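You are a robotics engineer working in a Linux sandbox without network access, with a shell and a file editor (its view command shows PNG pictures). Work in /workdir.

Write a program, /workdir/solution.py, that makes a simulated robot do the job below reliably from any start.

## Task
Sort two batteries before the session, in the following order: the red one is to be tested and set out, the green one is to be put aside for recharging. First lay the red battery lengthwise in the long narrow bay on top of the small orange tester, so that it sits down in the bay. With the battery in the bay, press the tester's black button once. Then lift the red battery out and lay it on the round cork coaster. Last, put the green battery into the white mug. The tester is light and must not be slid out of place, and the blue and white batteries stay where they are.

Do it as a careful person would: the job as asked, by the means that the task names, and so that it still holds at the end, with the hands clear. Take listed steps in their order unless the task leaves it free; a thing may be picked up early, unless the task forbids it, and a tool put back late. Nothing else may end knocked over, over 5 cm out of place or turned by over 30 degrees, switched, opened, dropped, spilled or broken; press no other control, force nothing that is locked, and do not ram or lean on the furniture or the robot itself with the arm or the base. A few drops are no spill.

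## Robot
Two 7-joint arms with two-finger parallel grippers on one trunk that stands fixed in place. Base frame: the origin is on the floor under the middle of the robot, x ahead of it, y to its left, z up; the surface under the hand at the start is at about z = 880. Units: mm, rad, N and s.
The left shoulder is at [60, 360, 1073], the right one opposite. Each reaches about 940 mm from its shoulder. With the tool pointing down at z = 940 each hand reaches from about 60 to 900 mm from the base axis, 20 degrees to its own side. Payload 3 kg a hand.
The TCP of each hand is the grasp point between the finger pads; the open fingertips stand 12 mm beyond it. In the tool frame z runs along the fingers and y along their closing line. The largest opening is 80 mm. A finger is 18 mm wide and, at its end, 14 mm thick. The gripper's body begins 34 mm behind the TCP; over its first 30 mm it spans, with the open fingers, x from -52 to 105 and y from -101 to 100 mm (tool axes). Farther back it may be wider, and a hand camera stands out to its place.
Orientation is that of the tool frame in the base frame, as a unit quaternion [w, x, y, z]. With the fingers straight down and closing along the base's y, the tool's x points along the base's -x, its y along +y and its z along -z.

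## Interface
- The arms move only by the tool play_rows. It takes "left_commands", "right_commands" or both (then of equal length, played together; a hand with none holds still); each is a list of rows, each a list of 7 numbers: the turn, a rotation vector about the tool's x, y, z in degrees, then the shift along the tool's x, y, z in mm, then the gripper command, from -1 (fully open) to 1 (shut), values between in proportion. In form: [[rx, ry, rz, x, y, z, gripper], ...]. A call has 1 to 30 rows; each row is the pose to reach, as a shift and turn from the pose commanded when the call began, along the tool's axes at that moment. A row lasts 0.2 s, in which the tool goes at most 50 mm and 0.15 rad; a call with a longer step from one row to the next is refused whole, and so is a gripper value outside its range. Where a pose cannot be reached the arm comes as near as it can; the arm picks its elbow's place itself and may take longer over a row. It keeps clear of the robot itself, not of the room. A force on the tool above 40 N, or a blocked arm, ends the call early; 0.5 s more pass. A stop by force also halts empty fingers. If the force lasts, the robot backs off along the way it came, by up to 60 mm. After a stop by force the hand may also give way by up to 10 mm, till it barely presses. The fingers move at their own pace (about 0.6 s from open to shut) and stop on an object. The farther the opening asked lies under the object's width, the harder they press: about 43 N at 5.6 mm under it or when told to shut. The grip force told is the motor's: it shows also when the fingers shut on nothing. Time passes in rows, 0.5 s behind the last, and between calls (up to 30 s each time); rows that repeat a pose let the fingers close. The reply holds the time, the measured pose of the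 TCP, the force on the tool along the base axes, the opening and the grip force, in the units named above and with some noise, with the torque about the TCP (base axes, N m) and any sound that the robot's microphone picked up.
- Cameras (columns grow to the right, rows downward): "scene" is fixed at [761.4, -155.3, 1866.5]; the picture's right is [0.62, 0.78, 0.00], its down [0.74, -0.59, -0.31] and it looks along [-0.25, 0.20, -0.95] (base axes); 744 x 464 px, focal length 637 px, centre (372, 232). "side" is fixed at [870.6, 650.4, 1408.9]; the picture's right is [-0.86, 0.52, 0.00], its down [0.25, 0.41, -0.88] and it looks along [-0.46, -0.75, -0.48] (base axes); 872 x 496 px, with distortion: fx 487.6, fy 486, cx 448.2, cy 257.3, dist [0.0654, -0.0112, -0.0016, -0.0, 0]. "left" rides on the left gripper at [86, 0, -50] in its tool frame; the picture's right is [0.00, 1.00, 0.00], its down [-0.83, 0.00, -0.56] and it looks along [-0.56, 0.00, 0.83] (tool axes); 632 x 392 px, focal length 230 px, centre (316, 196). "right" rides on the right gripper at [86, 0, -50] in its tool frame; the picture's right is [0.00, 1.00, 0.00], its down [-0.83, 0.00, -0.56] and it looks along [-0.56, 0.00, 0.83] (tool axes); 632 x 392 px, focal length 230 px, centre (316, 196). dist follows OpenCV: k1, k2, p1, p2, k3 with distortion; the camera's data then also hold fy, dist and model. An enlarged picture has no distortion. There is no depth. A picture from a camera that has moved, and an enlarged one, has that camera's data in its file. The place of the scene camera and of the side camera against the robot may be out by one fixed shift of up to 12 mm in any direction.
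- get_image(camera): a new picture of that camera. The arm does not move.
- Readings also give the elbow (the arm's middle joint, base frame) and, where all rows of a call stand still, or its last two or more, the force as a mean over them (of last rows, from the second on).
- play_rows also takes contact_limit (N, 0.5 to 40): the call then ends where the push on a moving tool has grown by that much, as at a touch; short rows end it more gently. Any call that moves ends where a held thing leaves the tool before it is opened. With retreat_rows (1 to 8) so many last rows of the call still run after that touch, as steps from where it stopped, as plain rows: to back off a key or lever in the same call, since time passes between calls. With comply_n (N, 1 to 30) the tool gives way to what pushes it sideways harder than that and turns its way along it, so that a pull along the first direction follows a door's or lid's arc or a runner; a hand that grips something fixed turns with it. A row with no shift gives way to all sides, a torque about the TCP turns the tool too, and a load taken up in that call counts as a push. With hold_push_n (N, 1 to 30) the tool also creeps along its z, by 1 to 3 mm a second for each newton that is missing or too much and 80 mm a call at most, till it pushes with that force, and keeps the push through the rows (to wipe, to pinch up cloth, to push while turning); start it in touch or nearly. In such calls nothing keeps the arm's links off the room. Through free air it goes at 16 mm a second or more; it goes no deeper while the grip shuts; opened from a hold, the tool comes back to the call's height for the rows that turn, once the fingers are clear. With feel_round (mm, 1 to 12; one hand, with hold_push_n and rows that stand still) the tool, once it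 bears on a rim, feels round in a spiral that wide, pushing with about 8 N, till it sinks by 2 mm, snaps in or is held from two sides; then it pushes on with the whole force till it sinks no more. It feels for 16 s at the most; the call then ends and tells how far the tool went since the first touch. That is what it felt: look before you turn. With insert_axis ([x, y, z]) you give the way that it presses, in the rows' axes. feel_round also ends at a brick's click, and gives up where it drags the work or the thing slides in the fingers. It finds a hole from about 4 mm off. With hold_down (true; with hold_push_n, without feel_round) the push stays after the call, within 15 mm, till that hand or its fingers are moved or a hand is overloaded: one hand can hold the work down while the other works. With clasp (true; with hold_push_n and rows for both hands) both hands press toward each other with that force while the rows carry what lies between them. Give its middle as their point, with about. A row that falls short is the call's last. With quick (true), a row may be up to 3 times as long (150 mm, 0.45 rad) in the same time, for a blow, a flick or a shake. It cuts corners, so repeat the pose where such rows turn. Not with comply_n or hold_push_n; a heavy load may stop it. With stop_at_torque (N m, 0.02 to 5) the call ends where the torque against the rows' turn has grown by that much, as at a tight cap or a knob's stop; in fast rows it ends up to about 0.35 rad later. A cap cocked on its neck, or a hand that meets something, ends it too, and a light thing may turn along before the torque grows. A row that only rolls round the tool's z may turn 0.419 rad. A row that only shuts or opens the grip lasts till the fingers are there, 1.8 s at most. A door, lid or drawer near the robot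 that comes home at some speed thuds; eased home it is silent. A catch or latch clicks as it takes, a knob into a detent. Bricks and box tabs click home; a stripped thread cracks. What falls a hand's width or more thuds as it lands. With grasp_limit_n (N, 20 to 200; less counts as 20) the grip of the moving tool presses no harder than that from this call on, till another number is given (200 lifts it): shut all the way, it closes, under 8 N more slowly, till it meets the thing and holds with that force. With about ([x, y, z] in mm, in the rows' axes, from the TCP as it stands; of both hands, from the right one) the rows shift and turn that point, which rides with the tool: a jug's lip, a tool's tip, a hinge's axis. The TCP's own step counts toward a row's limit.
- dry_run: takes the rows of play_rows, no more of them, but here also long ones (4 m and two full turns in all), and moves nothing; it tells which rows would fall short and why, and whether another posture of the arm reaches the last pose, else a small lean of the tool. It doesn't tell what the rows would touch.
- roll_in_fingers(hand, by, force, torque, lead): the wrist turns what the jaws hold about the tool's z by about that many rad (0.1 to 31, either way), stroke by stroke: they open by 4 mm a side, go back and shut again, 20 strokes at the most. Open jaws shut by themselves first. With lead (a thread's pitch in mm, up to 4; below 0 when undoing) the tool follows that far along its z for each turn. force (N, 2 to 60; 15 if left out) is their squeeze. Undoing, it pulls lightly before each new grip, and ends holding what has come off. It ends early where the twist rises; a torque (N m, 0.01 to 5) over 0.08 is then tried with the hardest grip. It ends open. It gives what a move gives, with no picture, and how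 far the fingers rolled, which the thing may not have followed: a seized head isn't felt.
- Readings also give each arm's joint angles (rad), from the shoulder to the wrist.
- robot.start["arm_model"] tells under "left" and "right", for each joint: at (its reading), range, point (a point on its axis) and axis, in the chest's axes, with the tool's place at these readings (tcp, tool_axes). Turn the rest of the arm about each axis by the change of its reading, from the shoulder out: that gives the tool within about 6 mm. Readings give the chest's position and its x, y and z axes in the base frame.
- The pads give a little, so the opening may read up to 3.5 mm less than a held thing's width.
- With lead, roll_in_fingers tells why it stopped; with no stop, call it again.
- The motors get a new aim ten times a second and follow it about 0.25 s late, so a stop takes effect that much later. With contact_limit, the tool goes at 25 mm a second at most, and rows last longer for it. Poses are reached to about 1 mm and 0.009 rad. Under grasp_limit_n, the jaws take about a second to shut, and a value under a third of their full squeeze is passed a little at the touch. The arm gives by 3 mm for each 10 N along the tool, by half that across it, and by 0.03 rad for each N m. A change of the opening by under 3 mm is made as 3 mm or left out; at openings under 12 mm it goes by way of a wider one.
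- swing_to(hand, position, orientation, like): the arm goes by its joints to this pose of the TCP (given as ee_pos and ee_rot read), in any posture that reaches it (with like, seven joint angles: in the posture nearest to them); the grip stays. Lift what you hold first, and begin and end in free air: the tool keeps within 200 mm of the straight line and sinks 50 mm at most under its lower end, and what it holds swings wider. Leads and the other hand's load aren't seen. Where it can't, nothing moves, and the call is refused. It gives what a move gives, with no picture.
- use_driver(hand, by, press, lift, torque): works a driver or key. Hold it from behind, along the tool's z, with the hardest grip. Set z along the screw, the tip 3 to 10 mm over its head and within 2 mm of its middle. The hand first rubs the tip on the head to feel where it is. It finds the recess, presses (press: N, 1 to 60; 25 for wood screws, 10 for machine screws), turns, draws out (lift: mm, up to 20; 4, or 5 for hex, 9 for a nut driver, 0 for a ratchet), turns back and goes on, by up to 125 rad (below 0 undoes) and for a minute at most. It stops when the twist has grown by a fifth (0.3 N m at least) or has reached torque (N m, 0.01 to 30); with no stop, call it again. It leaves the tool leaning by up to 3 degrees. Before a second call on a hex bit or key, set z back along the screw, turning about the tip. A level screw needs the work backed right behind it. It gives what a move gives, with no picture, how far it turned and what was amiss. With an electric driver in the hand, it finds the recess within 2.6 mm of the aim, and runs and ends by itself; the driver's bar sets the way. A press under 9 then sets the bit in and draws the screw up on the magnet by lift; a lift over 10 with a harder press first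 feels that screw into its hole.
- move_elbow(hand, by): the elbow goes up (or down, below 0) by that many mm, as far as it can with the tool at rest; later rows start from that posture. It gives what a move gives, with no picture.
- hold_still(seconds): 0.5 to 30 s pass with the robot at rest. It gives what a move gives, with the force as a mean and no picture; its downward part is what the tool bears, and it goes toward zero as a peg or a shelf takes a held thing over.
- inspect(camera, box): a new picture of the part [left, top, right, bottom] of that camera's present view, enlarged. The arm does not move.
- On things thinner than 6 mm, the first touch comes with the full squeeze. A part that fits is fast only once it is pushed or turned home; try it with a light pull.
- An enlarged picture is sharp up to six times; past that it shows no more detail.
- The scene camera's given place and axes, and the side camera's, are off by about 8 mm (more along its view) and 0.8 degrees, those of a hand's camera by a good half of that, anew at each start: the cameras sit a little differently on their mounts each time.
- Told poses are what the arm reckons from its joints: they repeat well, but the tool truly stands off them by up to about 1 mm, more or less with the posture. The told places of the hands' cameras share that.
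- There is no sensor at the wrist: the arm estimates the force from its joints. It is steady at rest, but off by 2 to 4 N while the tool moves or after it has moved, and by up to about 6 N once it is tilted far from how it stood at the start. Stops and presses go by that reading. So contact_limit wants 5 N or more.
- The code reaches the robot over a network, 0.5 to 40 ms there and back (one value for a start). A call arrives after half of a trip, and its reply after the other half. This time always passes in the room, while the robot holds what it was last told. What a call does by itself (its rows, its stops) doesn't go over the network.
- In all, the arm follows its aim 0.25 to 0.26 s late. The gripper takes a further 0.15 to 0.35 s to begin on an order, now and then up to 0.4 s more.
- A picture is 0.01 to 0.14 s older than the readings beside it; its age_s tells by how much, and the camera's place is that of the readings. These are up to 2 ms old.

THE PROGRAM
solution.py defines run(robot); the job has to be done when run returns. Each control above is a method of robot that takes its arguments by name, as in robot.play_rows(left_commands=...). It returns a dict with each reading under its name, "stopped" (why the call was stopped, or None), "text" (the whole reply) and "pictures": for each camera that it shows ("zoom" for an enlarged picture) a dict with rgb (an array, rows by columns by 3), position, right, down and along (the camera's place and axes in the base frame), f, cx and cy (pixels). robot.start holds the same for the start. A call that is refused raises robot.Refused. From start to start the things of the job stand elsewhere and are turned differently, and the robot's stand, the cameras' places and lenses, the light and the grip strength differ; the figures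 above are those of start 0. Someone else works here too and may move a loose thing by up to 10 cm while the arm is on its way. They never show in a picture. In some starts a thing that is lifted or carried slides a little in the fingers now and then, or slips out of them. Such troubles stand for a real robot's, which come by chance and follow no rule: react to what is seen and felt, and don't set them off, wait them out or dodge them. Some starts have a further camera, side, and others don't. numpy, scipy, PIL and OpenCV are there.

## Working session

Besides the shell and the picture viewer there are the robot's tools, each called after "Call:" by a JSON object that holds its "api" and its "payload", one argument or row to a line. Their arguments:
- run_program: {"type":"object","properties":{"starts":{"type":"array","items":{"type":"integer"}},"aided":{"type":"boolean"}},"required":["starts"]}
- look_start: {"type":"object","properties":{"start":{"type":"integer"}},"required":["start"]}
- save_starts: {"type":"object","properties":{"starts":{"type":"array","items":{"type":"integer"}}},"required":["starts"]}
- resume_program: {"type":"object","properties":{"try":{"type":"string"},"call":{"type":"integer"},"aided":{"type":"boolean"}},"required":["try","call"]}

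Start 0 reads:
time_s: 0.0
left_ee_pos: [495.9, 169.7, 1277.3]
left_ee_rot: [0.0, 0.0, 1.0, 0.001]
left_contact_force: [0.0, 0.0, 0.0]
left_wrist_torque: [0.0, 0.0, 0.0]
left_width: 79.9
left_grip_force: 0.1
left_joint angles: [0.232, -0.246, 0.152, 1.806, 0.035, 1.578, 0.38]
left_elbow: [59.0, 347.2, 1399.0]
right_ee_pos: [546.1, -213.0, 1223.6]
right_ee_rot: [0.0, 0.0, 1.0, 0.0]
right_contact_force: [0.0, 0.0, 0.0]
right_wrist_torque: [0.0, 0.0, 0.0]
right_width: 79.9
right_grip_force: 0.1
right_joint angles: [0.19, -0.169, 0.094, 1.869, 0.016, 1.44, 0.281]
right_elbow: [86.1, -347.0, 1397.9]
chest position: [-0.0, 0.1, 1073.0]
chest axes: [[1.0, 0.0, 0.0], [0.0, 1.0, 0.0], [0.0, 0.0, 1.0]]
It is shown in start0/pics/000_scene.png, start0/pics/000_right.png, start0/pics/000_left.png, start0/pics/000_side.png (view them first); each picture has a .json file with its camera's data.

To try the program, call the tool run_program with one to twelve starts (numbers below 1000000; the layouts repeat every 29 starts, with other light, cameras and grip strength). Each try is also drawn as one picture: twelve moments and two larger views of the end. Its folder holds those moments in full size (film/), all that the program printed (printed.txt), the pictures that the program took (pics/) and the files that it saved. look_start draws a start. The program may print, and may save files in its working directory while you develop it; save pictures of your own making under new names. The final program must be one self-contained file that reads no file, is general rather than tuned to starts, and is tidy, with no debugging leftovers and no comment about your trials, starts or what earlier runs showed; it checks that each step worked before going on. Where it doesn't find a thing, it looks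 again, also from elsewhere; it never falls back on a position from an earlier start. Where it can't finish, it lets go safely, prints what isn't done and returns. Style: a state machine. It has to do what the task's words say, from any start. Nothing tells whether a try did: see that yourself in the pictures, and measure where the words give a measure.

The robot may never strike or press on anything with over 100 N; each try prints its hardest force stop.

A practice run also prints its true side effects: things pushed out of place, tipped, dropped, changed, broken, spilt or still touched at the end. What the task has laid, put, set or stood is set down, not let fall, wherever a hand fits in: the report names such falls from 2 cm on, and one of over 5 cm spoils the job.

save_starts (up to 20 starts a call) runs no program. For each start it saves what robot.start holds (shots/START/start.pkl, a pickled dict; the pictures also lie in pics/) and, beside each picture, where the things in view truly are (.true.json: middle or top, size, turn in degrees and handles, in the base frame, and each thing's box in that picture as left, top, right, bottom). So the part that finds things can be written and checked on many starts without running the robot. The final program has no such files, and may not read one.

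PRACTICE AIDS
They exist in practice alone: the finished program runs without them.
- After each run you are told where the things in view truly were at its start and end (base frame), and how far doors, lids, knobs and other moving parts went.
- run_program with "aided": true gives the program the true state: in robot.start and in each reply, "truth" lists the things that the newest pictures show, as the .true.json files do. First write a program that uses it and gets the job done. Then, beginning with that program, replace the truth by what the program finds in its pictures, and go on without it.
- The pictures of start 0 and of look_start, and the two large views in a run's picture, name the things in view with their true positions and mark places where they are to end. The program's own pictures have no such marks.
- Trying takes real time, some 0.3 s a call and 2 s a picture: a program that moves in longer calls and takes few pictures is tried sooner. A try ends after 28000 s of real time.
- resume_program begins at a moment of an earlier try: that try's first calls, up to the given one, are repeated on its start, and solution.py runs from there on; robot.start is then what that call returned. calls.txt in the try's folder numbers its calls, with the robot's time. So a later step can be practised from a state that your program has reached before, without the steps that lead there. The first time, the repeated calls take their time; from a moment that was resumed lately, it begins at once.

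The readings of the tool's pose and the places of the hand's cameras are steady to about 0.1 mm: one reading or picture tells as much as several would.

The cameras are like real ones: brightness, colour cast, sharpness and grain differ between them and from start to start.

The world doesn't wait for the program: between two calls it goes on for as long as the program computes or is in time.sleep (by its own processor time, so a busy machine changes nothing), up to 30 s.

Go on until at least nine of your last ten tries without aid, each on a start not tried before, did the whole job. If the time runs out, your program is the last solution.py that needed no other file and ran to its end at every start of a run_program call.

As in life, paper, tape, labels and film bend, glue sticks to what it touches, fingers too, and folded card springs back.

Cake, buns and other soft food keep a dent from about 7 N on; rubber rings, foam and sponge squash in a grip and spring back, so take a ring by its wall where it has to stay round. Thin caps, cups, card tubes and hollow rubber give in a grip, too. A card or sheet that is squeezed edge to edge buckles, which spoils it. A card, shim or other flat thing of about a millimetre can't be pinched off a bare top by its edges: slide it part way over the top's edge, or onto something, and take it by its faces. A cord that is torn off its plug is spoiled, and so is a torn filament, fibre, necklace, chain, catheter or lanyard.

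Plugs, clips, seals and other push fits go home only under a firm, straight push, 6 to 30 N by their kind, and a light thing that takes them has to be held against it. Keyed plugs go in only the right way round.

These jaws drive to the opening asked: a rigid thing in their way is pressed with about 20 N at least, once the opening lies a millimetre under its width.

```bash
cd /workdir; ls -laR . | head -50; for f in start0/pics/*.json; do echo $f; cat $f; echo; done; python3 -V; nproc; free -g
```

```text
.:
total 16
drwxr-xr-x  4 agent agent 4096 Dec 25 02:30 .
drwxr-xr-x 22 root  root  4096 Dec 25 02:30 ..
drwxr-xr-x  2 agent agent 4096 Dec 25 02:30 pics
drwxr-xr-x  3 agent agent 4096 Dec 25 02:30 start0

./pics:
total 8
drwxr-xr-x 2 agent agent 4096 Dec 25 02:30 .
drwxr-xr-x 4 agent agent 4096 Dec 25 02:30 ..

./start0:
total 12
drwxr-xr-x 3 agent agent 4096 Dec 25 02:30 .
drwxr-xr-x 4 agent agent 4096 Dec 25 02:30 ..
drwxr-xr-x 2 agent agent 4096 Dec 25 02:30 pics

./start0/pics:
total 1804
drwxr-xr-x 2 agent agent   4096 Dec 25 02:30 .
drwxr-xr-x 3 agent agent   4096 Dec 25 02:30 ..
-rw-r--r-- 1 agent agent    190 Jan  1  1970 000_left.json
-rw-r--r-- 1 agent agent 391595 Jan  1  1970 000_left.png
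-rw-r--r-- 1 agent agent    195 Jan  1  1970 000_right.json
-rw-r--r-- 1 agent agent 291692 Jan  1  1970 000_right.png
-rw-r--r-- 1 agent agent    195 Jan  1  1970 000_scene.json
-rw-r--r-- 1 agent agent 507138 Jan  1  1970 000_scene.png
-rw-r--r-- 1 agent agent    273 Jan  1  1970 000_side.json
-rw-r--r-- 1 agent agent 623264 Jan  1  1970 000_side.png
start0/pics/000_left.json
{"position": [409.3, 169.6, 1327.4], "right": [0.0003, 1.0, 0.0002], "down": [0.8269, -0.0003, 0.5623], "along": [0.5623, 0.0, -0.8269], "f": 229.8, "cx": 316.0, "cy": 196.0, "age_s": 0.049}
start0/pics/000_right.json
{"position": [459.4, -213.4, 1274.0], "right": [0.0006, 1.0, -0.0011], "down": [0.8264, 0.0001, 0.5631], "along": [0.5631, -0.0013, -0.8264], "f": 229.8, "cx": 316.0, "cy": 196.0, "age_s": 0.021}
start0/pics/000_scene.json
{"position": [761.4, -155.3, 1866.5], "right": [0.6222, 0.7829, 0.0], "down": [0.7433, -0.5907, -0.314], "along": [-0.2459, 0.1954, -0.9494], "f": 637.4, "cx": 372.0, "cy": 232.0, "age_s": 0.034}
start0/pics/000_side.json
{"position": [870.6, 650.4, 1408.9], "right": [-0.8552, 0.5183, 0.0], "down": [0.2476, 0.4085, -0.8786], "along": [-0.4554, -0.7513, -0.4776], "f": 487.6, "cx": 448.2, "cy": 257.3, "fy": 486.0, "dist": [0.0654, -0.0112, -0.0016, -0.0, 0], "model": "radial", "age_s": 0.021}
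Python 3.13.15
2
               total        used        free      shared  buff/cache   available
Mem:               3           0           3           0           0           3
Swap:              0           0           0
```

View /workdir/start0/pics/000_scene.png

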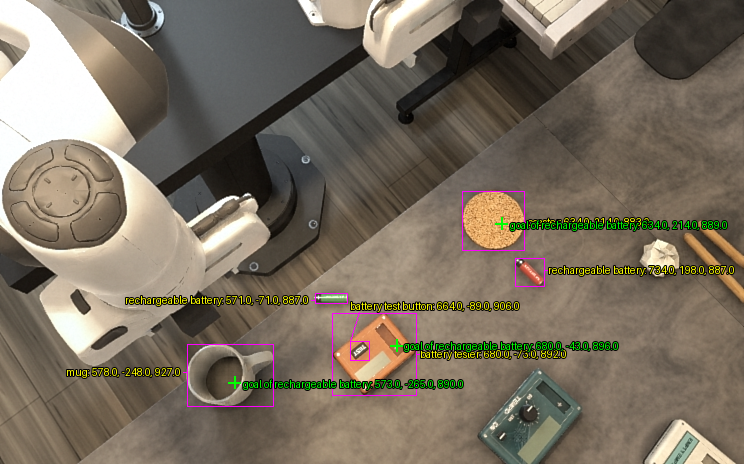

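View /workdir/start0/pics/000_right.png

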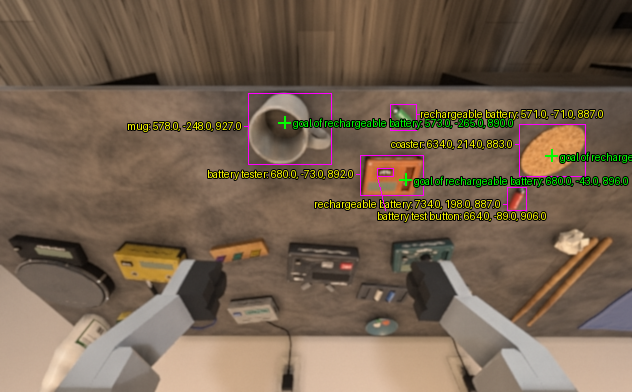

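View /workdir/start0/pics/000_left.png

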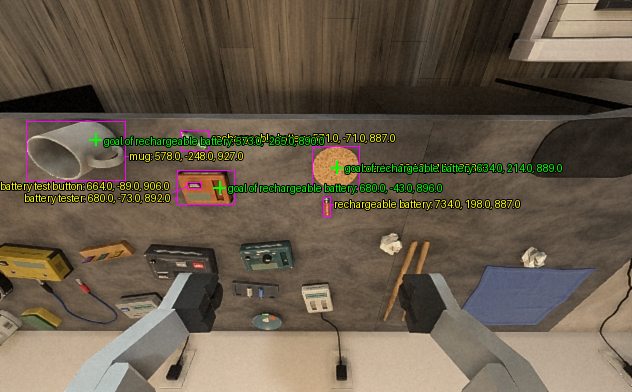

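View /workdir/start0/pics/000_side.png

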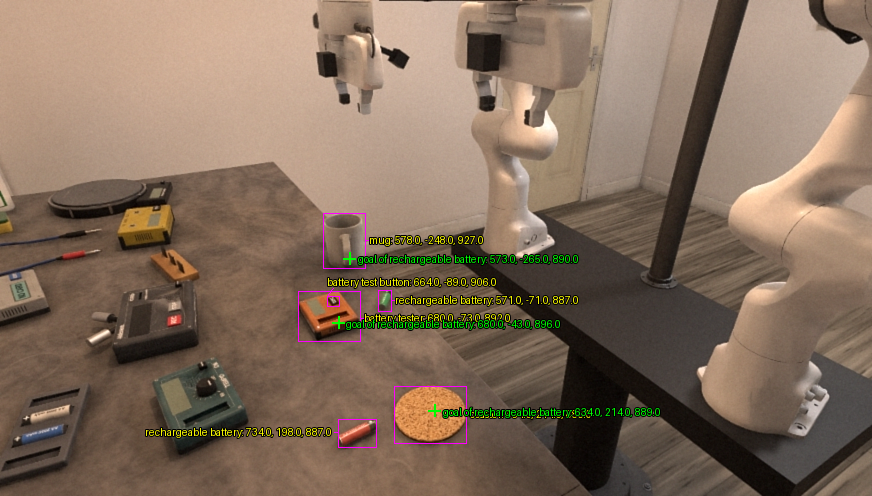

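Call:
{"api": "save_starts", "payload": {
  "starts": [0,1,2,3,4,5,6,7,8,9,10,11,12,13,14,15,16,17,18,19]
}}

```text
shots/0: start.pkl, pics/000_scene.true.json, pics/000_right.true.json, pics/000_left.true.json, pics/000_side.true.json
shots/1: start.pkl, pics/000_scene.true.json, pics/000_right.true.json, pics/000_left.true.json, pics/000_side.true.json
shots/2: start.pkl, pics/000_scene.true.json, pics/000_right.true.json, pics/000_left.true.json, pics/000_side.true.json
shots/3: start.pkl, pics/000_scene.true.json, pics/000_right.true.json, pics/000_left.true.json, pics/000_side.true.json
shots/4: start.pkl, pics/000_scene.true.json, pics/000_right.true.json, pics/000_left.true.json, pics/000_side.true.json
shots/5: start.pkl, pics/000_scene.true.json, pics/000_right.true.json, pics/000_left.true.json, pics/000_side.true.json
shots/6: start.pkl, pics/000_scene.true.json, pics/000_right.true.json, pics/000_left.true.json, pics/000_side.true.json
shots/7: start.pkl, pics/000_scene.true.json, pics/000_right.true.json, pics/000_left.true.json, pics/000_side.true.json
shots/8: start.pkl, pics/000_scene.true.json, pics/000_right.true.json, pics/000_left.true.json, pics/000_side.true.json
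shots/9: start.pkl, pics/000_scene.true.json, pics/000_right.true.json, pics/000_left.true.json, pics/000_side.true.json
shots/10: start.pkl, pics/000_scene.true.json, pics/000_right.true.json, pics/000_left.true.json, pics/000_side.true.json
shots/11: start.pkl, pics/000_scene.true.json, pics/000_right.true.json, pics/000_left.true.json, pics/000_side.true.json
shots/12: start.pkl, pics/000_scene.true.json, pics/000_right.true.json, pics/000_left.true.json, pics/000_side.true.json
shots/13: start.pkl, pics/000_scene.true.json, pics/000_right.true.json, pics/000_left.true.json, pics/000_side.true.json
shots/14: start.pkl, pics/000_scene.true.json, pics/000_right.true.json, pics/000_left.true.json, pics/000_side.true.json
shots/15: start.pkl, pics/000_scene.true.json, pics/000_right.true.json, pics/000_left.true.json, pics/000_side.true.json
shots/16: start.pkl, pics/000_scene.true.json, pics/000_right.true.json, pics/000_left.true.json, pics/000_side.true.json
shots/17: start.pkl, pics/000_scene.true.json, pics/000_right.true.json, pics/000_left.true.json, pics/000_side.true.json
shots/18: start.pkl, pics/000_scene.true.json, pics/000_right.true.json, pics/000_left.true.json, pics/000_side.true.json
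shots/19: start.pkl, pics/000_scene.true.json, pics/000_right.true.json, pics/000_left.true.json, pics/000_side.true.json
```

```bash
cd /workdir; ls shots/0 shots/0/pics; cat shots/0/pics/000_scene.true.json; echo; cat shots/0/pics/000_left.true.json; python3 -c "
import pickle
d=pickle.load(open('shots/0/start.pkl','rb'))
for k,v in d.items():
    if k=='pictures':
        for c,p in v.items(): print(c,{a:(b.shape if a=='rgb' else b) for a,b in p.items()})
    else: print(k,repr(v))
"; pip list 2>/dev/null
```

```text
shots/0:
pics
start.pkl

shots/0/pics:
000_left.json
000_left.png
000_left.true.json
000_right.json
000_right.png
000_right.true.json
000_scene.json
000_scene.png
000_scene.true.json
000_side.json
000_side.png
000_side.true.json
{"time_s": 0.0, "things": [{"name": "rechargeable battery", "centre": [734.0, 198.0, 887.0], "size": [14.0, 50.0, 14.0], "yaw": 93.0, "tilt": 0, "foot_top_z": [880.0, 894.0], "box": [515, 258, 544, 286]}, {"name": "battery tester's bay", "top": [680.0, -43.0, 896.0], "size": [16.0, 53.0], "yaw": -90.0}, {"name": "battery test button", "centre": [664.0, -89.0, 906.0], "moves": "slides", "axis": [0.0, 0.0, -1.0], "now": -0.0, "shut_open": [0.0, 2.0], "box": [350, 341, 369, 360]}, {"name": "coaster", "centre": [634.0, 214.0, 883.0], "size": [100.0, 100.0, 6.0], "yaw": 177.0, "tilt": 0, "foot_top_z": [880.0, 886.0], "box": [462, 191, 524, 250]}, {"name": "rechargeable battery", "centre": [571.0, -71.0, 887.0], "size": [14.0, 50.0, 14.0], "yaw": 141.0, "tilt": 0, "foot_top_z": [880.0, 894.0], "box": [315, 293, 347, 303]}, {"name": "mug", "centre": [578.0, -248.0, 927.0], "size": [116.0, 78.0, 95.0], "yaw": 74.0, "tilt": 0, "foot_top_z": [880.0, 975.0], "handles": [[593.0, -196.0, 935.0]], "box": [187, 344, 273, 406]}, {"name": "battery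 tester", "centre": [680.0, -73.0, 892.0], "size": [100.0, 75.0, 24.0], "yaw": -90.0, "tilt": 0, "foot_top_z": [880.0, 904.0], "box": [332, 313, 416, 395]}]}
{"time_s": 0.0, "things": [{"name": "rechargeable battery", "centre": [734.0, 198.0, 887.0], "size": [14.0, 50.0, 14.0], "yaw": 93.0, "tilt": 0, "foot_top_z": [880.0, 894.0], "box": [323, 197, 330, 216]}, {"name": "battery tester's bay", "top": [680.0, -43.0, 896.0], "size": [16.0, 53.0], "yaw": -90.0}, {"name": "battery test button", "centre": [664.0, -89.0, 906.0], "moves": "slides", "axis": [0.0, 0.0, -1.0], "now": -0.0, "shut_open": [0.0, 2.0], "box": [187, 182, 201, 188]}, {"name": "coaster", "centre": [634.0, 214.0, 883.0], "size": [100.0, 100.0, 6.0], "yaw": 177.0, "tilt": 0, "foot_top_z": [880.0, 886.0], "box": [312, 146, 359, 188]}, {"name": "rechargeable battery", "centre": [571.0, -71.0, 887.0], "size": [14.0, 50.0, 14.0], "yaw": 141.0, "tilt": 0, "foot_top_z": [880.0, 894.0], "box": [180, 130, 208, 150]}, {"name": "mug", "centre": [578.0, -248.0, 927.0], "size": [116.0, 78.0, 95.0], "yaw": 74.0, "tilt": 0, "foot_top_z": [880.0, 975.0], "handles": [[593.0, -196.0, 935.0]], "box": [26, 121, 125, 180]}, {"name": "battery tester", "centre": [680.0, -73.0, 892.0], "size": [100.0, 75.0, 24.0], "yaw": -90.0, "tilt": 0, "foot_top_z": [880.0, 904.0], "box": [177, 170, 234, 204]}]}stopped None
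text 'time_s: 0.0\nleft_ee_pos: [495.9, 169.7, 1277.3]\nleft_ee_rot: [0.0, 0.0, 1.0, 0.001]\nleft_contact_force: [0.0, 0.0, 0.0]\nleft_wrist_torque: [0.0, 0.0, 0.0]\nleft_width: 79.9\nleft_grip_force: 0.1\nleft_joint angles: [0.232, -0.246, 0.152, 1.806, 0.035, 1.578, 0.38]\nleft_elbow: [59.0, 347.2, 1399.0]\nright_ee_pos: [546.1, -213.0, 1223.6]\nright_ee_rot: [0.0, 0.0, 1.0, 0.0]\nright_contact_force: [0.0, 0.0, 0.0]\nright_wrist_torque: [0.0, 0.0, 0.0]\nright_width: 79.9\nright_grip_force: 0.1\nright_joint angles: [0.19, -0.169, 0.094, 1.869, 0.016, 1.44, 0.281]\nright_elbow: [86.1, -347.0, 1397.9]\nchest position: [-0.0, 0.1, 1073.0]\nchest axes: [[1.0, 0.0, 0.0], [0.0, 1.0, 0.0], [0.0, 0.0, 1.0]]'
time_s 0.0
left_ee_pos [495.9, 169.7, 1277.3]
left_ee_rot [0.0, 0.0, 1.0, 0.001]
left_contact_force [0.0, 0.0, 0.0]
left_wrist_torque [0.0, 0.0, 0.0]
left_width 79.9
left_grip_force 0.1
left_joint angles [0.232, -0.246, 0.152, 1.806, 0.035, 1.578, 0.38]
left_elbow [59.0, 347.2, 1399.0]
right_ee_pos [546.1, -213.0, 1223.6]
right_ee_rot [0.0, 0.0, 1.0, 0.0]
right_contact_force [0.0, 0.0, 0.0]
right_wrist_torque [0.0, 0.0, 0.0]
right_width 79.9
right_grip_force 0.1
right_joint angles [0.19, -0.169, 0.094, 1.869, 0.016, 1.44, 0.281]
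right_elbow [86.1, -347.0, 1397.9]
chest position [-0.0, 0.1, 1073.0]
chest axes [[1.0, 0.0, 0.0], [0.0, 1.0, 0.0], [0.0, 0.0, 1.0]]
scene {'position': array([ 761.4, -155.3, 1866.5]), 'right': array([0.6222, 0.7829, 0.    ]), 'down': array([ 0.7433, -0.5907, -0.314 ]), 'along': array([-0.2459,  0.1954, -0.9494]), 'f': 637.4, 'cx': 372.0, 'cy': 232.0, 'age_s': 0.034, 'rgb': (464, 744, 3)}
right {'position': array([ 459.4, -213.4, 1274. ]), 'right': array([ 6.0e-04,  1.0e+00, -1.1e-03]), 'down': array([8.264e-01, 1.000e-04, 5.631e-01]), 'along': array([ 0.5631, -0.0013, -0.8264]), 'f': 229.8, 'cx': 316.0, 'cy': 196.0, 'age_s': 0.021, 'rgb': (392, 632, 3)}
left {'position': array([ 409.3,  169.6, 1327.4]), 'right': array([3.e-04, 1.e+00, 2.e-04]), 'down': array([ 8.269e-01, -3.000e-04,  5.623e-01]), 'along': array([ 0.5623,  0.    , -0.8269]), 'f': 229.8, 'cx': 316.0, 'cy': 196.0, 'age_s': 0.049, 'rgb': (392, 632, 3)}
side {'position': array([ 870.6,  650.4, 1408.9]), 'right': array([-0.8552,  0.5183,  0.    ]), 'down': array([ 0.2476,  0.4085, -0.8786]), 'along': array([-0.4554, -0.7513, -0.4776]), 'f': 487.6, 'cx': 448.2, 'cy': 257.3, 'fy': 486.0, 'dist': array([ 0.0654, -0.0112, -0.0016, -0.    ,  0.    ]), 'model': 'radial', 'age_s': 0.021, 'rgb': (496, 872, 3)}
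arm_model {'left': {'at': [0.23265, -0.24539, 0.15237, 1.80659, 0.03578, 1.57848, 0.38101], 'range': [[-2.86234, 2.86234], [-1.72788, 1.72788], [-2.86234, 2.86234], [0.10472, 3.03687], [-2.86234, 2.86234], [-0.57596, 3.12414], [-3.64774, 2.07694]], 'point': [[60.0, 360.0, 0.0], [60.0, 360.0, 0.0], [-14.7, 377.7, 306.5], [59.4, 347.3, 326.3], [414.2, 201.9, 411.4], [414.2, 201.9, 411.4], [495.8, 169.3, 304.3]], 'axis': [[0.0, 0.0, -1.0], [0.2306, 0.973, 0.0], [0.2365, -0.056, -0.97], [0.3713, 0.9278, 0.0369], [-0.9283, 0.3718, -0.0069], [0.3718, 0.9283, 0.0012], [0.0004, -0.0014, 1.0]], 'slides': [False, False, False, False, False, False, False], 'tcp': [495.8, 169.5, 204.3], 'tool_axes': [[-1.0, 0.0, 0.0004], [0.0, 1.0, 0.0014], [-0.0004, 0.0014, -1.0]]}, 'right': {'at': [0.18954, -0.16947, 0.09407, 1.86907, 0.01606, 1.44077, 0.28047], 'range': [[-2.86234, 2.86234], [-1.72788, 1.72788], [-2.86234, 2.86234], [0.10472, 3.03687], [-2.86234, 2.86234], [-0.57596, 3.12414], [-3.64774, 2.07694]], 'point': [[60.0, -360.0, 0.0], [60.0, -360.0, 0.0], [7.6, -370.0, 311.5], [85.7, -347.2, 325.3], [461.5, -237.6, 357.6], [461.5, -237.6, 357.6], [546.1, -213.2, 250.6]], 'axis': [[0.0, 0.0, 1.0], [-0.1885, 0.9821, 0.0], [-0.1657, -0.0318, 0.9857], [-0.2786, 0.9603, -0.0159], [0.9529, 0.2744, -0.1291], [-0.2767, 0.961, 0.0001], [0.0006, 0.0003, -1.0]], 'slides': [False, False, False, False, False, False, False], 'tcp': [546.2, -213.2, 150.6], 'tool_axes': [[-1.0, 0.0002, -0.0006], [0.0002, 1.0, 0.0003], [0.0006, 0.0003, -1.0]]}}
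```

Call:
{"api": "save_starts", "payload": {
  "starts": [20,21,22,23,24,25,26,27,28,29,30,31,32,33,34,35,36,37,38,39]
}}

```text
shots/20: start.pkl, pics/000_scene.true.json, pics/000_right.true.json, pics/000_left.true.json, pics/000_side.true.json
shots/21: start.pkl, pics/000_scene.true.json, pics/000_right.true.json, pics/000_left.true.json, pics/000_side.true.json
shots/22: start.pkl, pics/000_scene.true.json, pics/000_right.true.json, pics/000_left.true.json, pics/000_side.true.json
shots/23: start.pkl, pics/000_scene.true.json, pics/000_right.true.json, pics/000_left.true.json, pics/000_side.true.json
shots/24: start.pkl, pics/000_scene.true.json, pics/000_right.true.json, pics/000_left.true.json, pics/000_side.true.json
shots/25: start.pkl, pics/000_scene.true.json, pics/000_right.true.json, pics/000_left.true.json, pics/000_side.true.json
shots/26: start.pkl, pics/000_scene.true.json, pics/000_right.true.json, pics/000_left.true.json, pics/000_side.true.json
shots/27: start.pkl, pics/000_scene.true.json, pics/000_right.true.json, pics/000_left.true.json, pics/000_side.true.json
shots/28: start.pkl, pics/000_scene.true.json, pics/000_right.true.json, pics/000_left.true.json, pics/000_side.true.json
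shots/29: start.pkl, pics/000_scene.true.json, pics/000_right.true.json, pics/000_left.true.json, pics/000_side.true.json
shots/30: start.pkl, pics/000_scene.true.json, pics/000_right.true.json, pics/000_left.true.json, pics/000_side.true.json
shots/31: start.pkl, pics/000_scene.true.json, pics/000_right.true.json, pics/000_left.true.json, pics/000_side.true.json
shots/32: start.pkl, pics/000_scene.true.json, pics/000_right.true.json, pics/000_left.true.json, pics/000_side.true.json
shots/33: start.pkl, pics/000_scene.true.json, pics/000_right.true.json, pics/000_left.true.json, pics/000_side.true.json
shots/34: start.pkl, pics/000_scene.true.json, pics/000_right.true.json, pics/000_left.true.json, pics/000_side.true.json
shots/35: start.pkl, pics/000_scene.true.json, pics/000_right.true.json, pics/000_left.true.json, pics/000_side.true.json
shots/36: start.pkl, pics/000_scene.true.json, pics/000_right.true.json, pics/000_left.true.json, pics/000_side.true.json
shots/37: start.pkl, pics/000_scene.true.json, pics/000_right.true.json, pics/000_left.true.json, pics/000_side.true.json
shots/38: start.pkl, pics/000_scene.true.json, pics/000_right.true.json, pics/000_left.true.json, pics/000_side.true.json
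shots/39: start.pkl, pics/000_scene.true.json, pics/000_right.true.json, pics/000_left.true.json, pics/000_side.true.json
```

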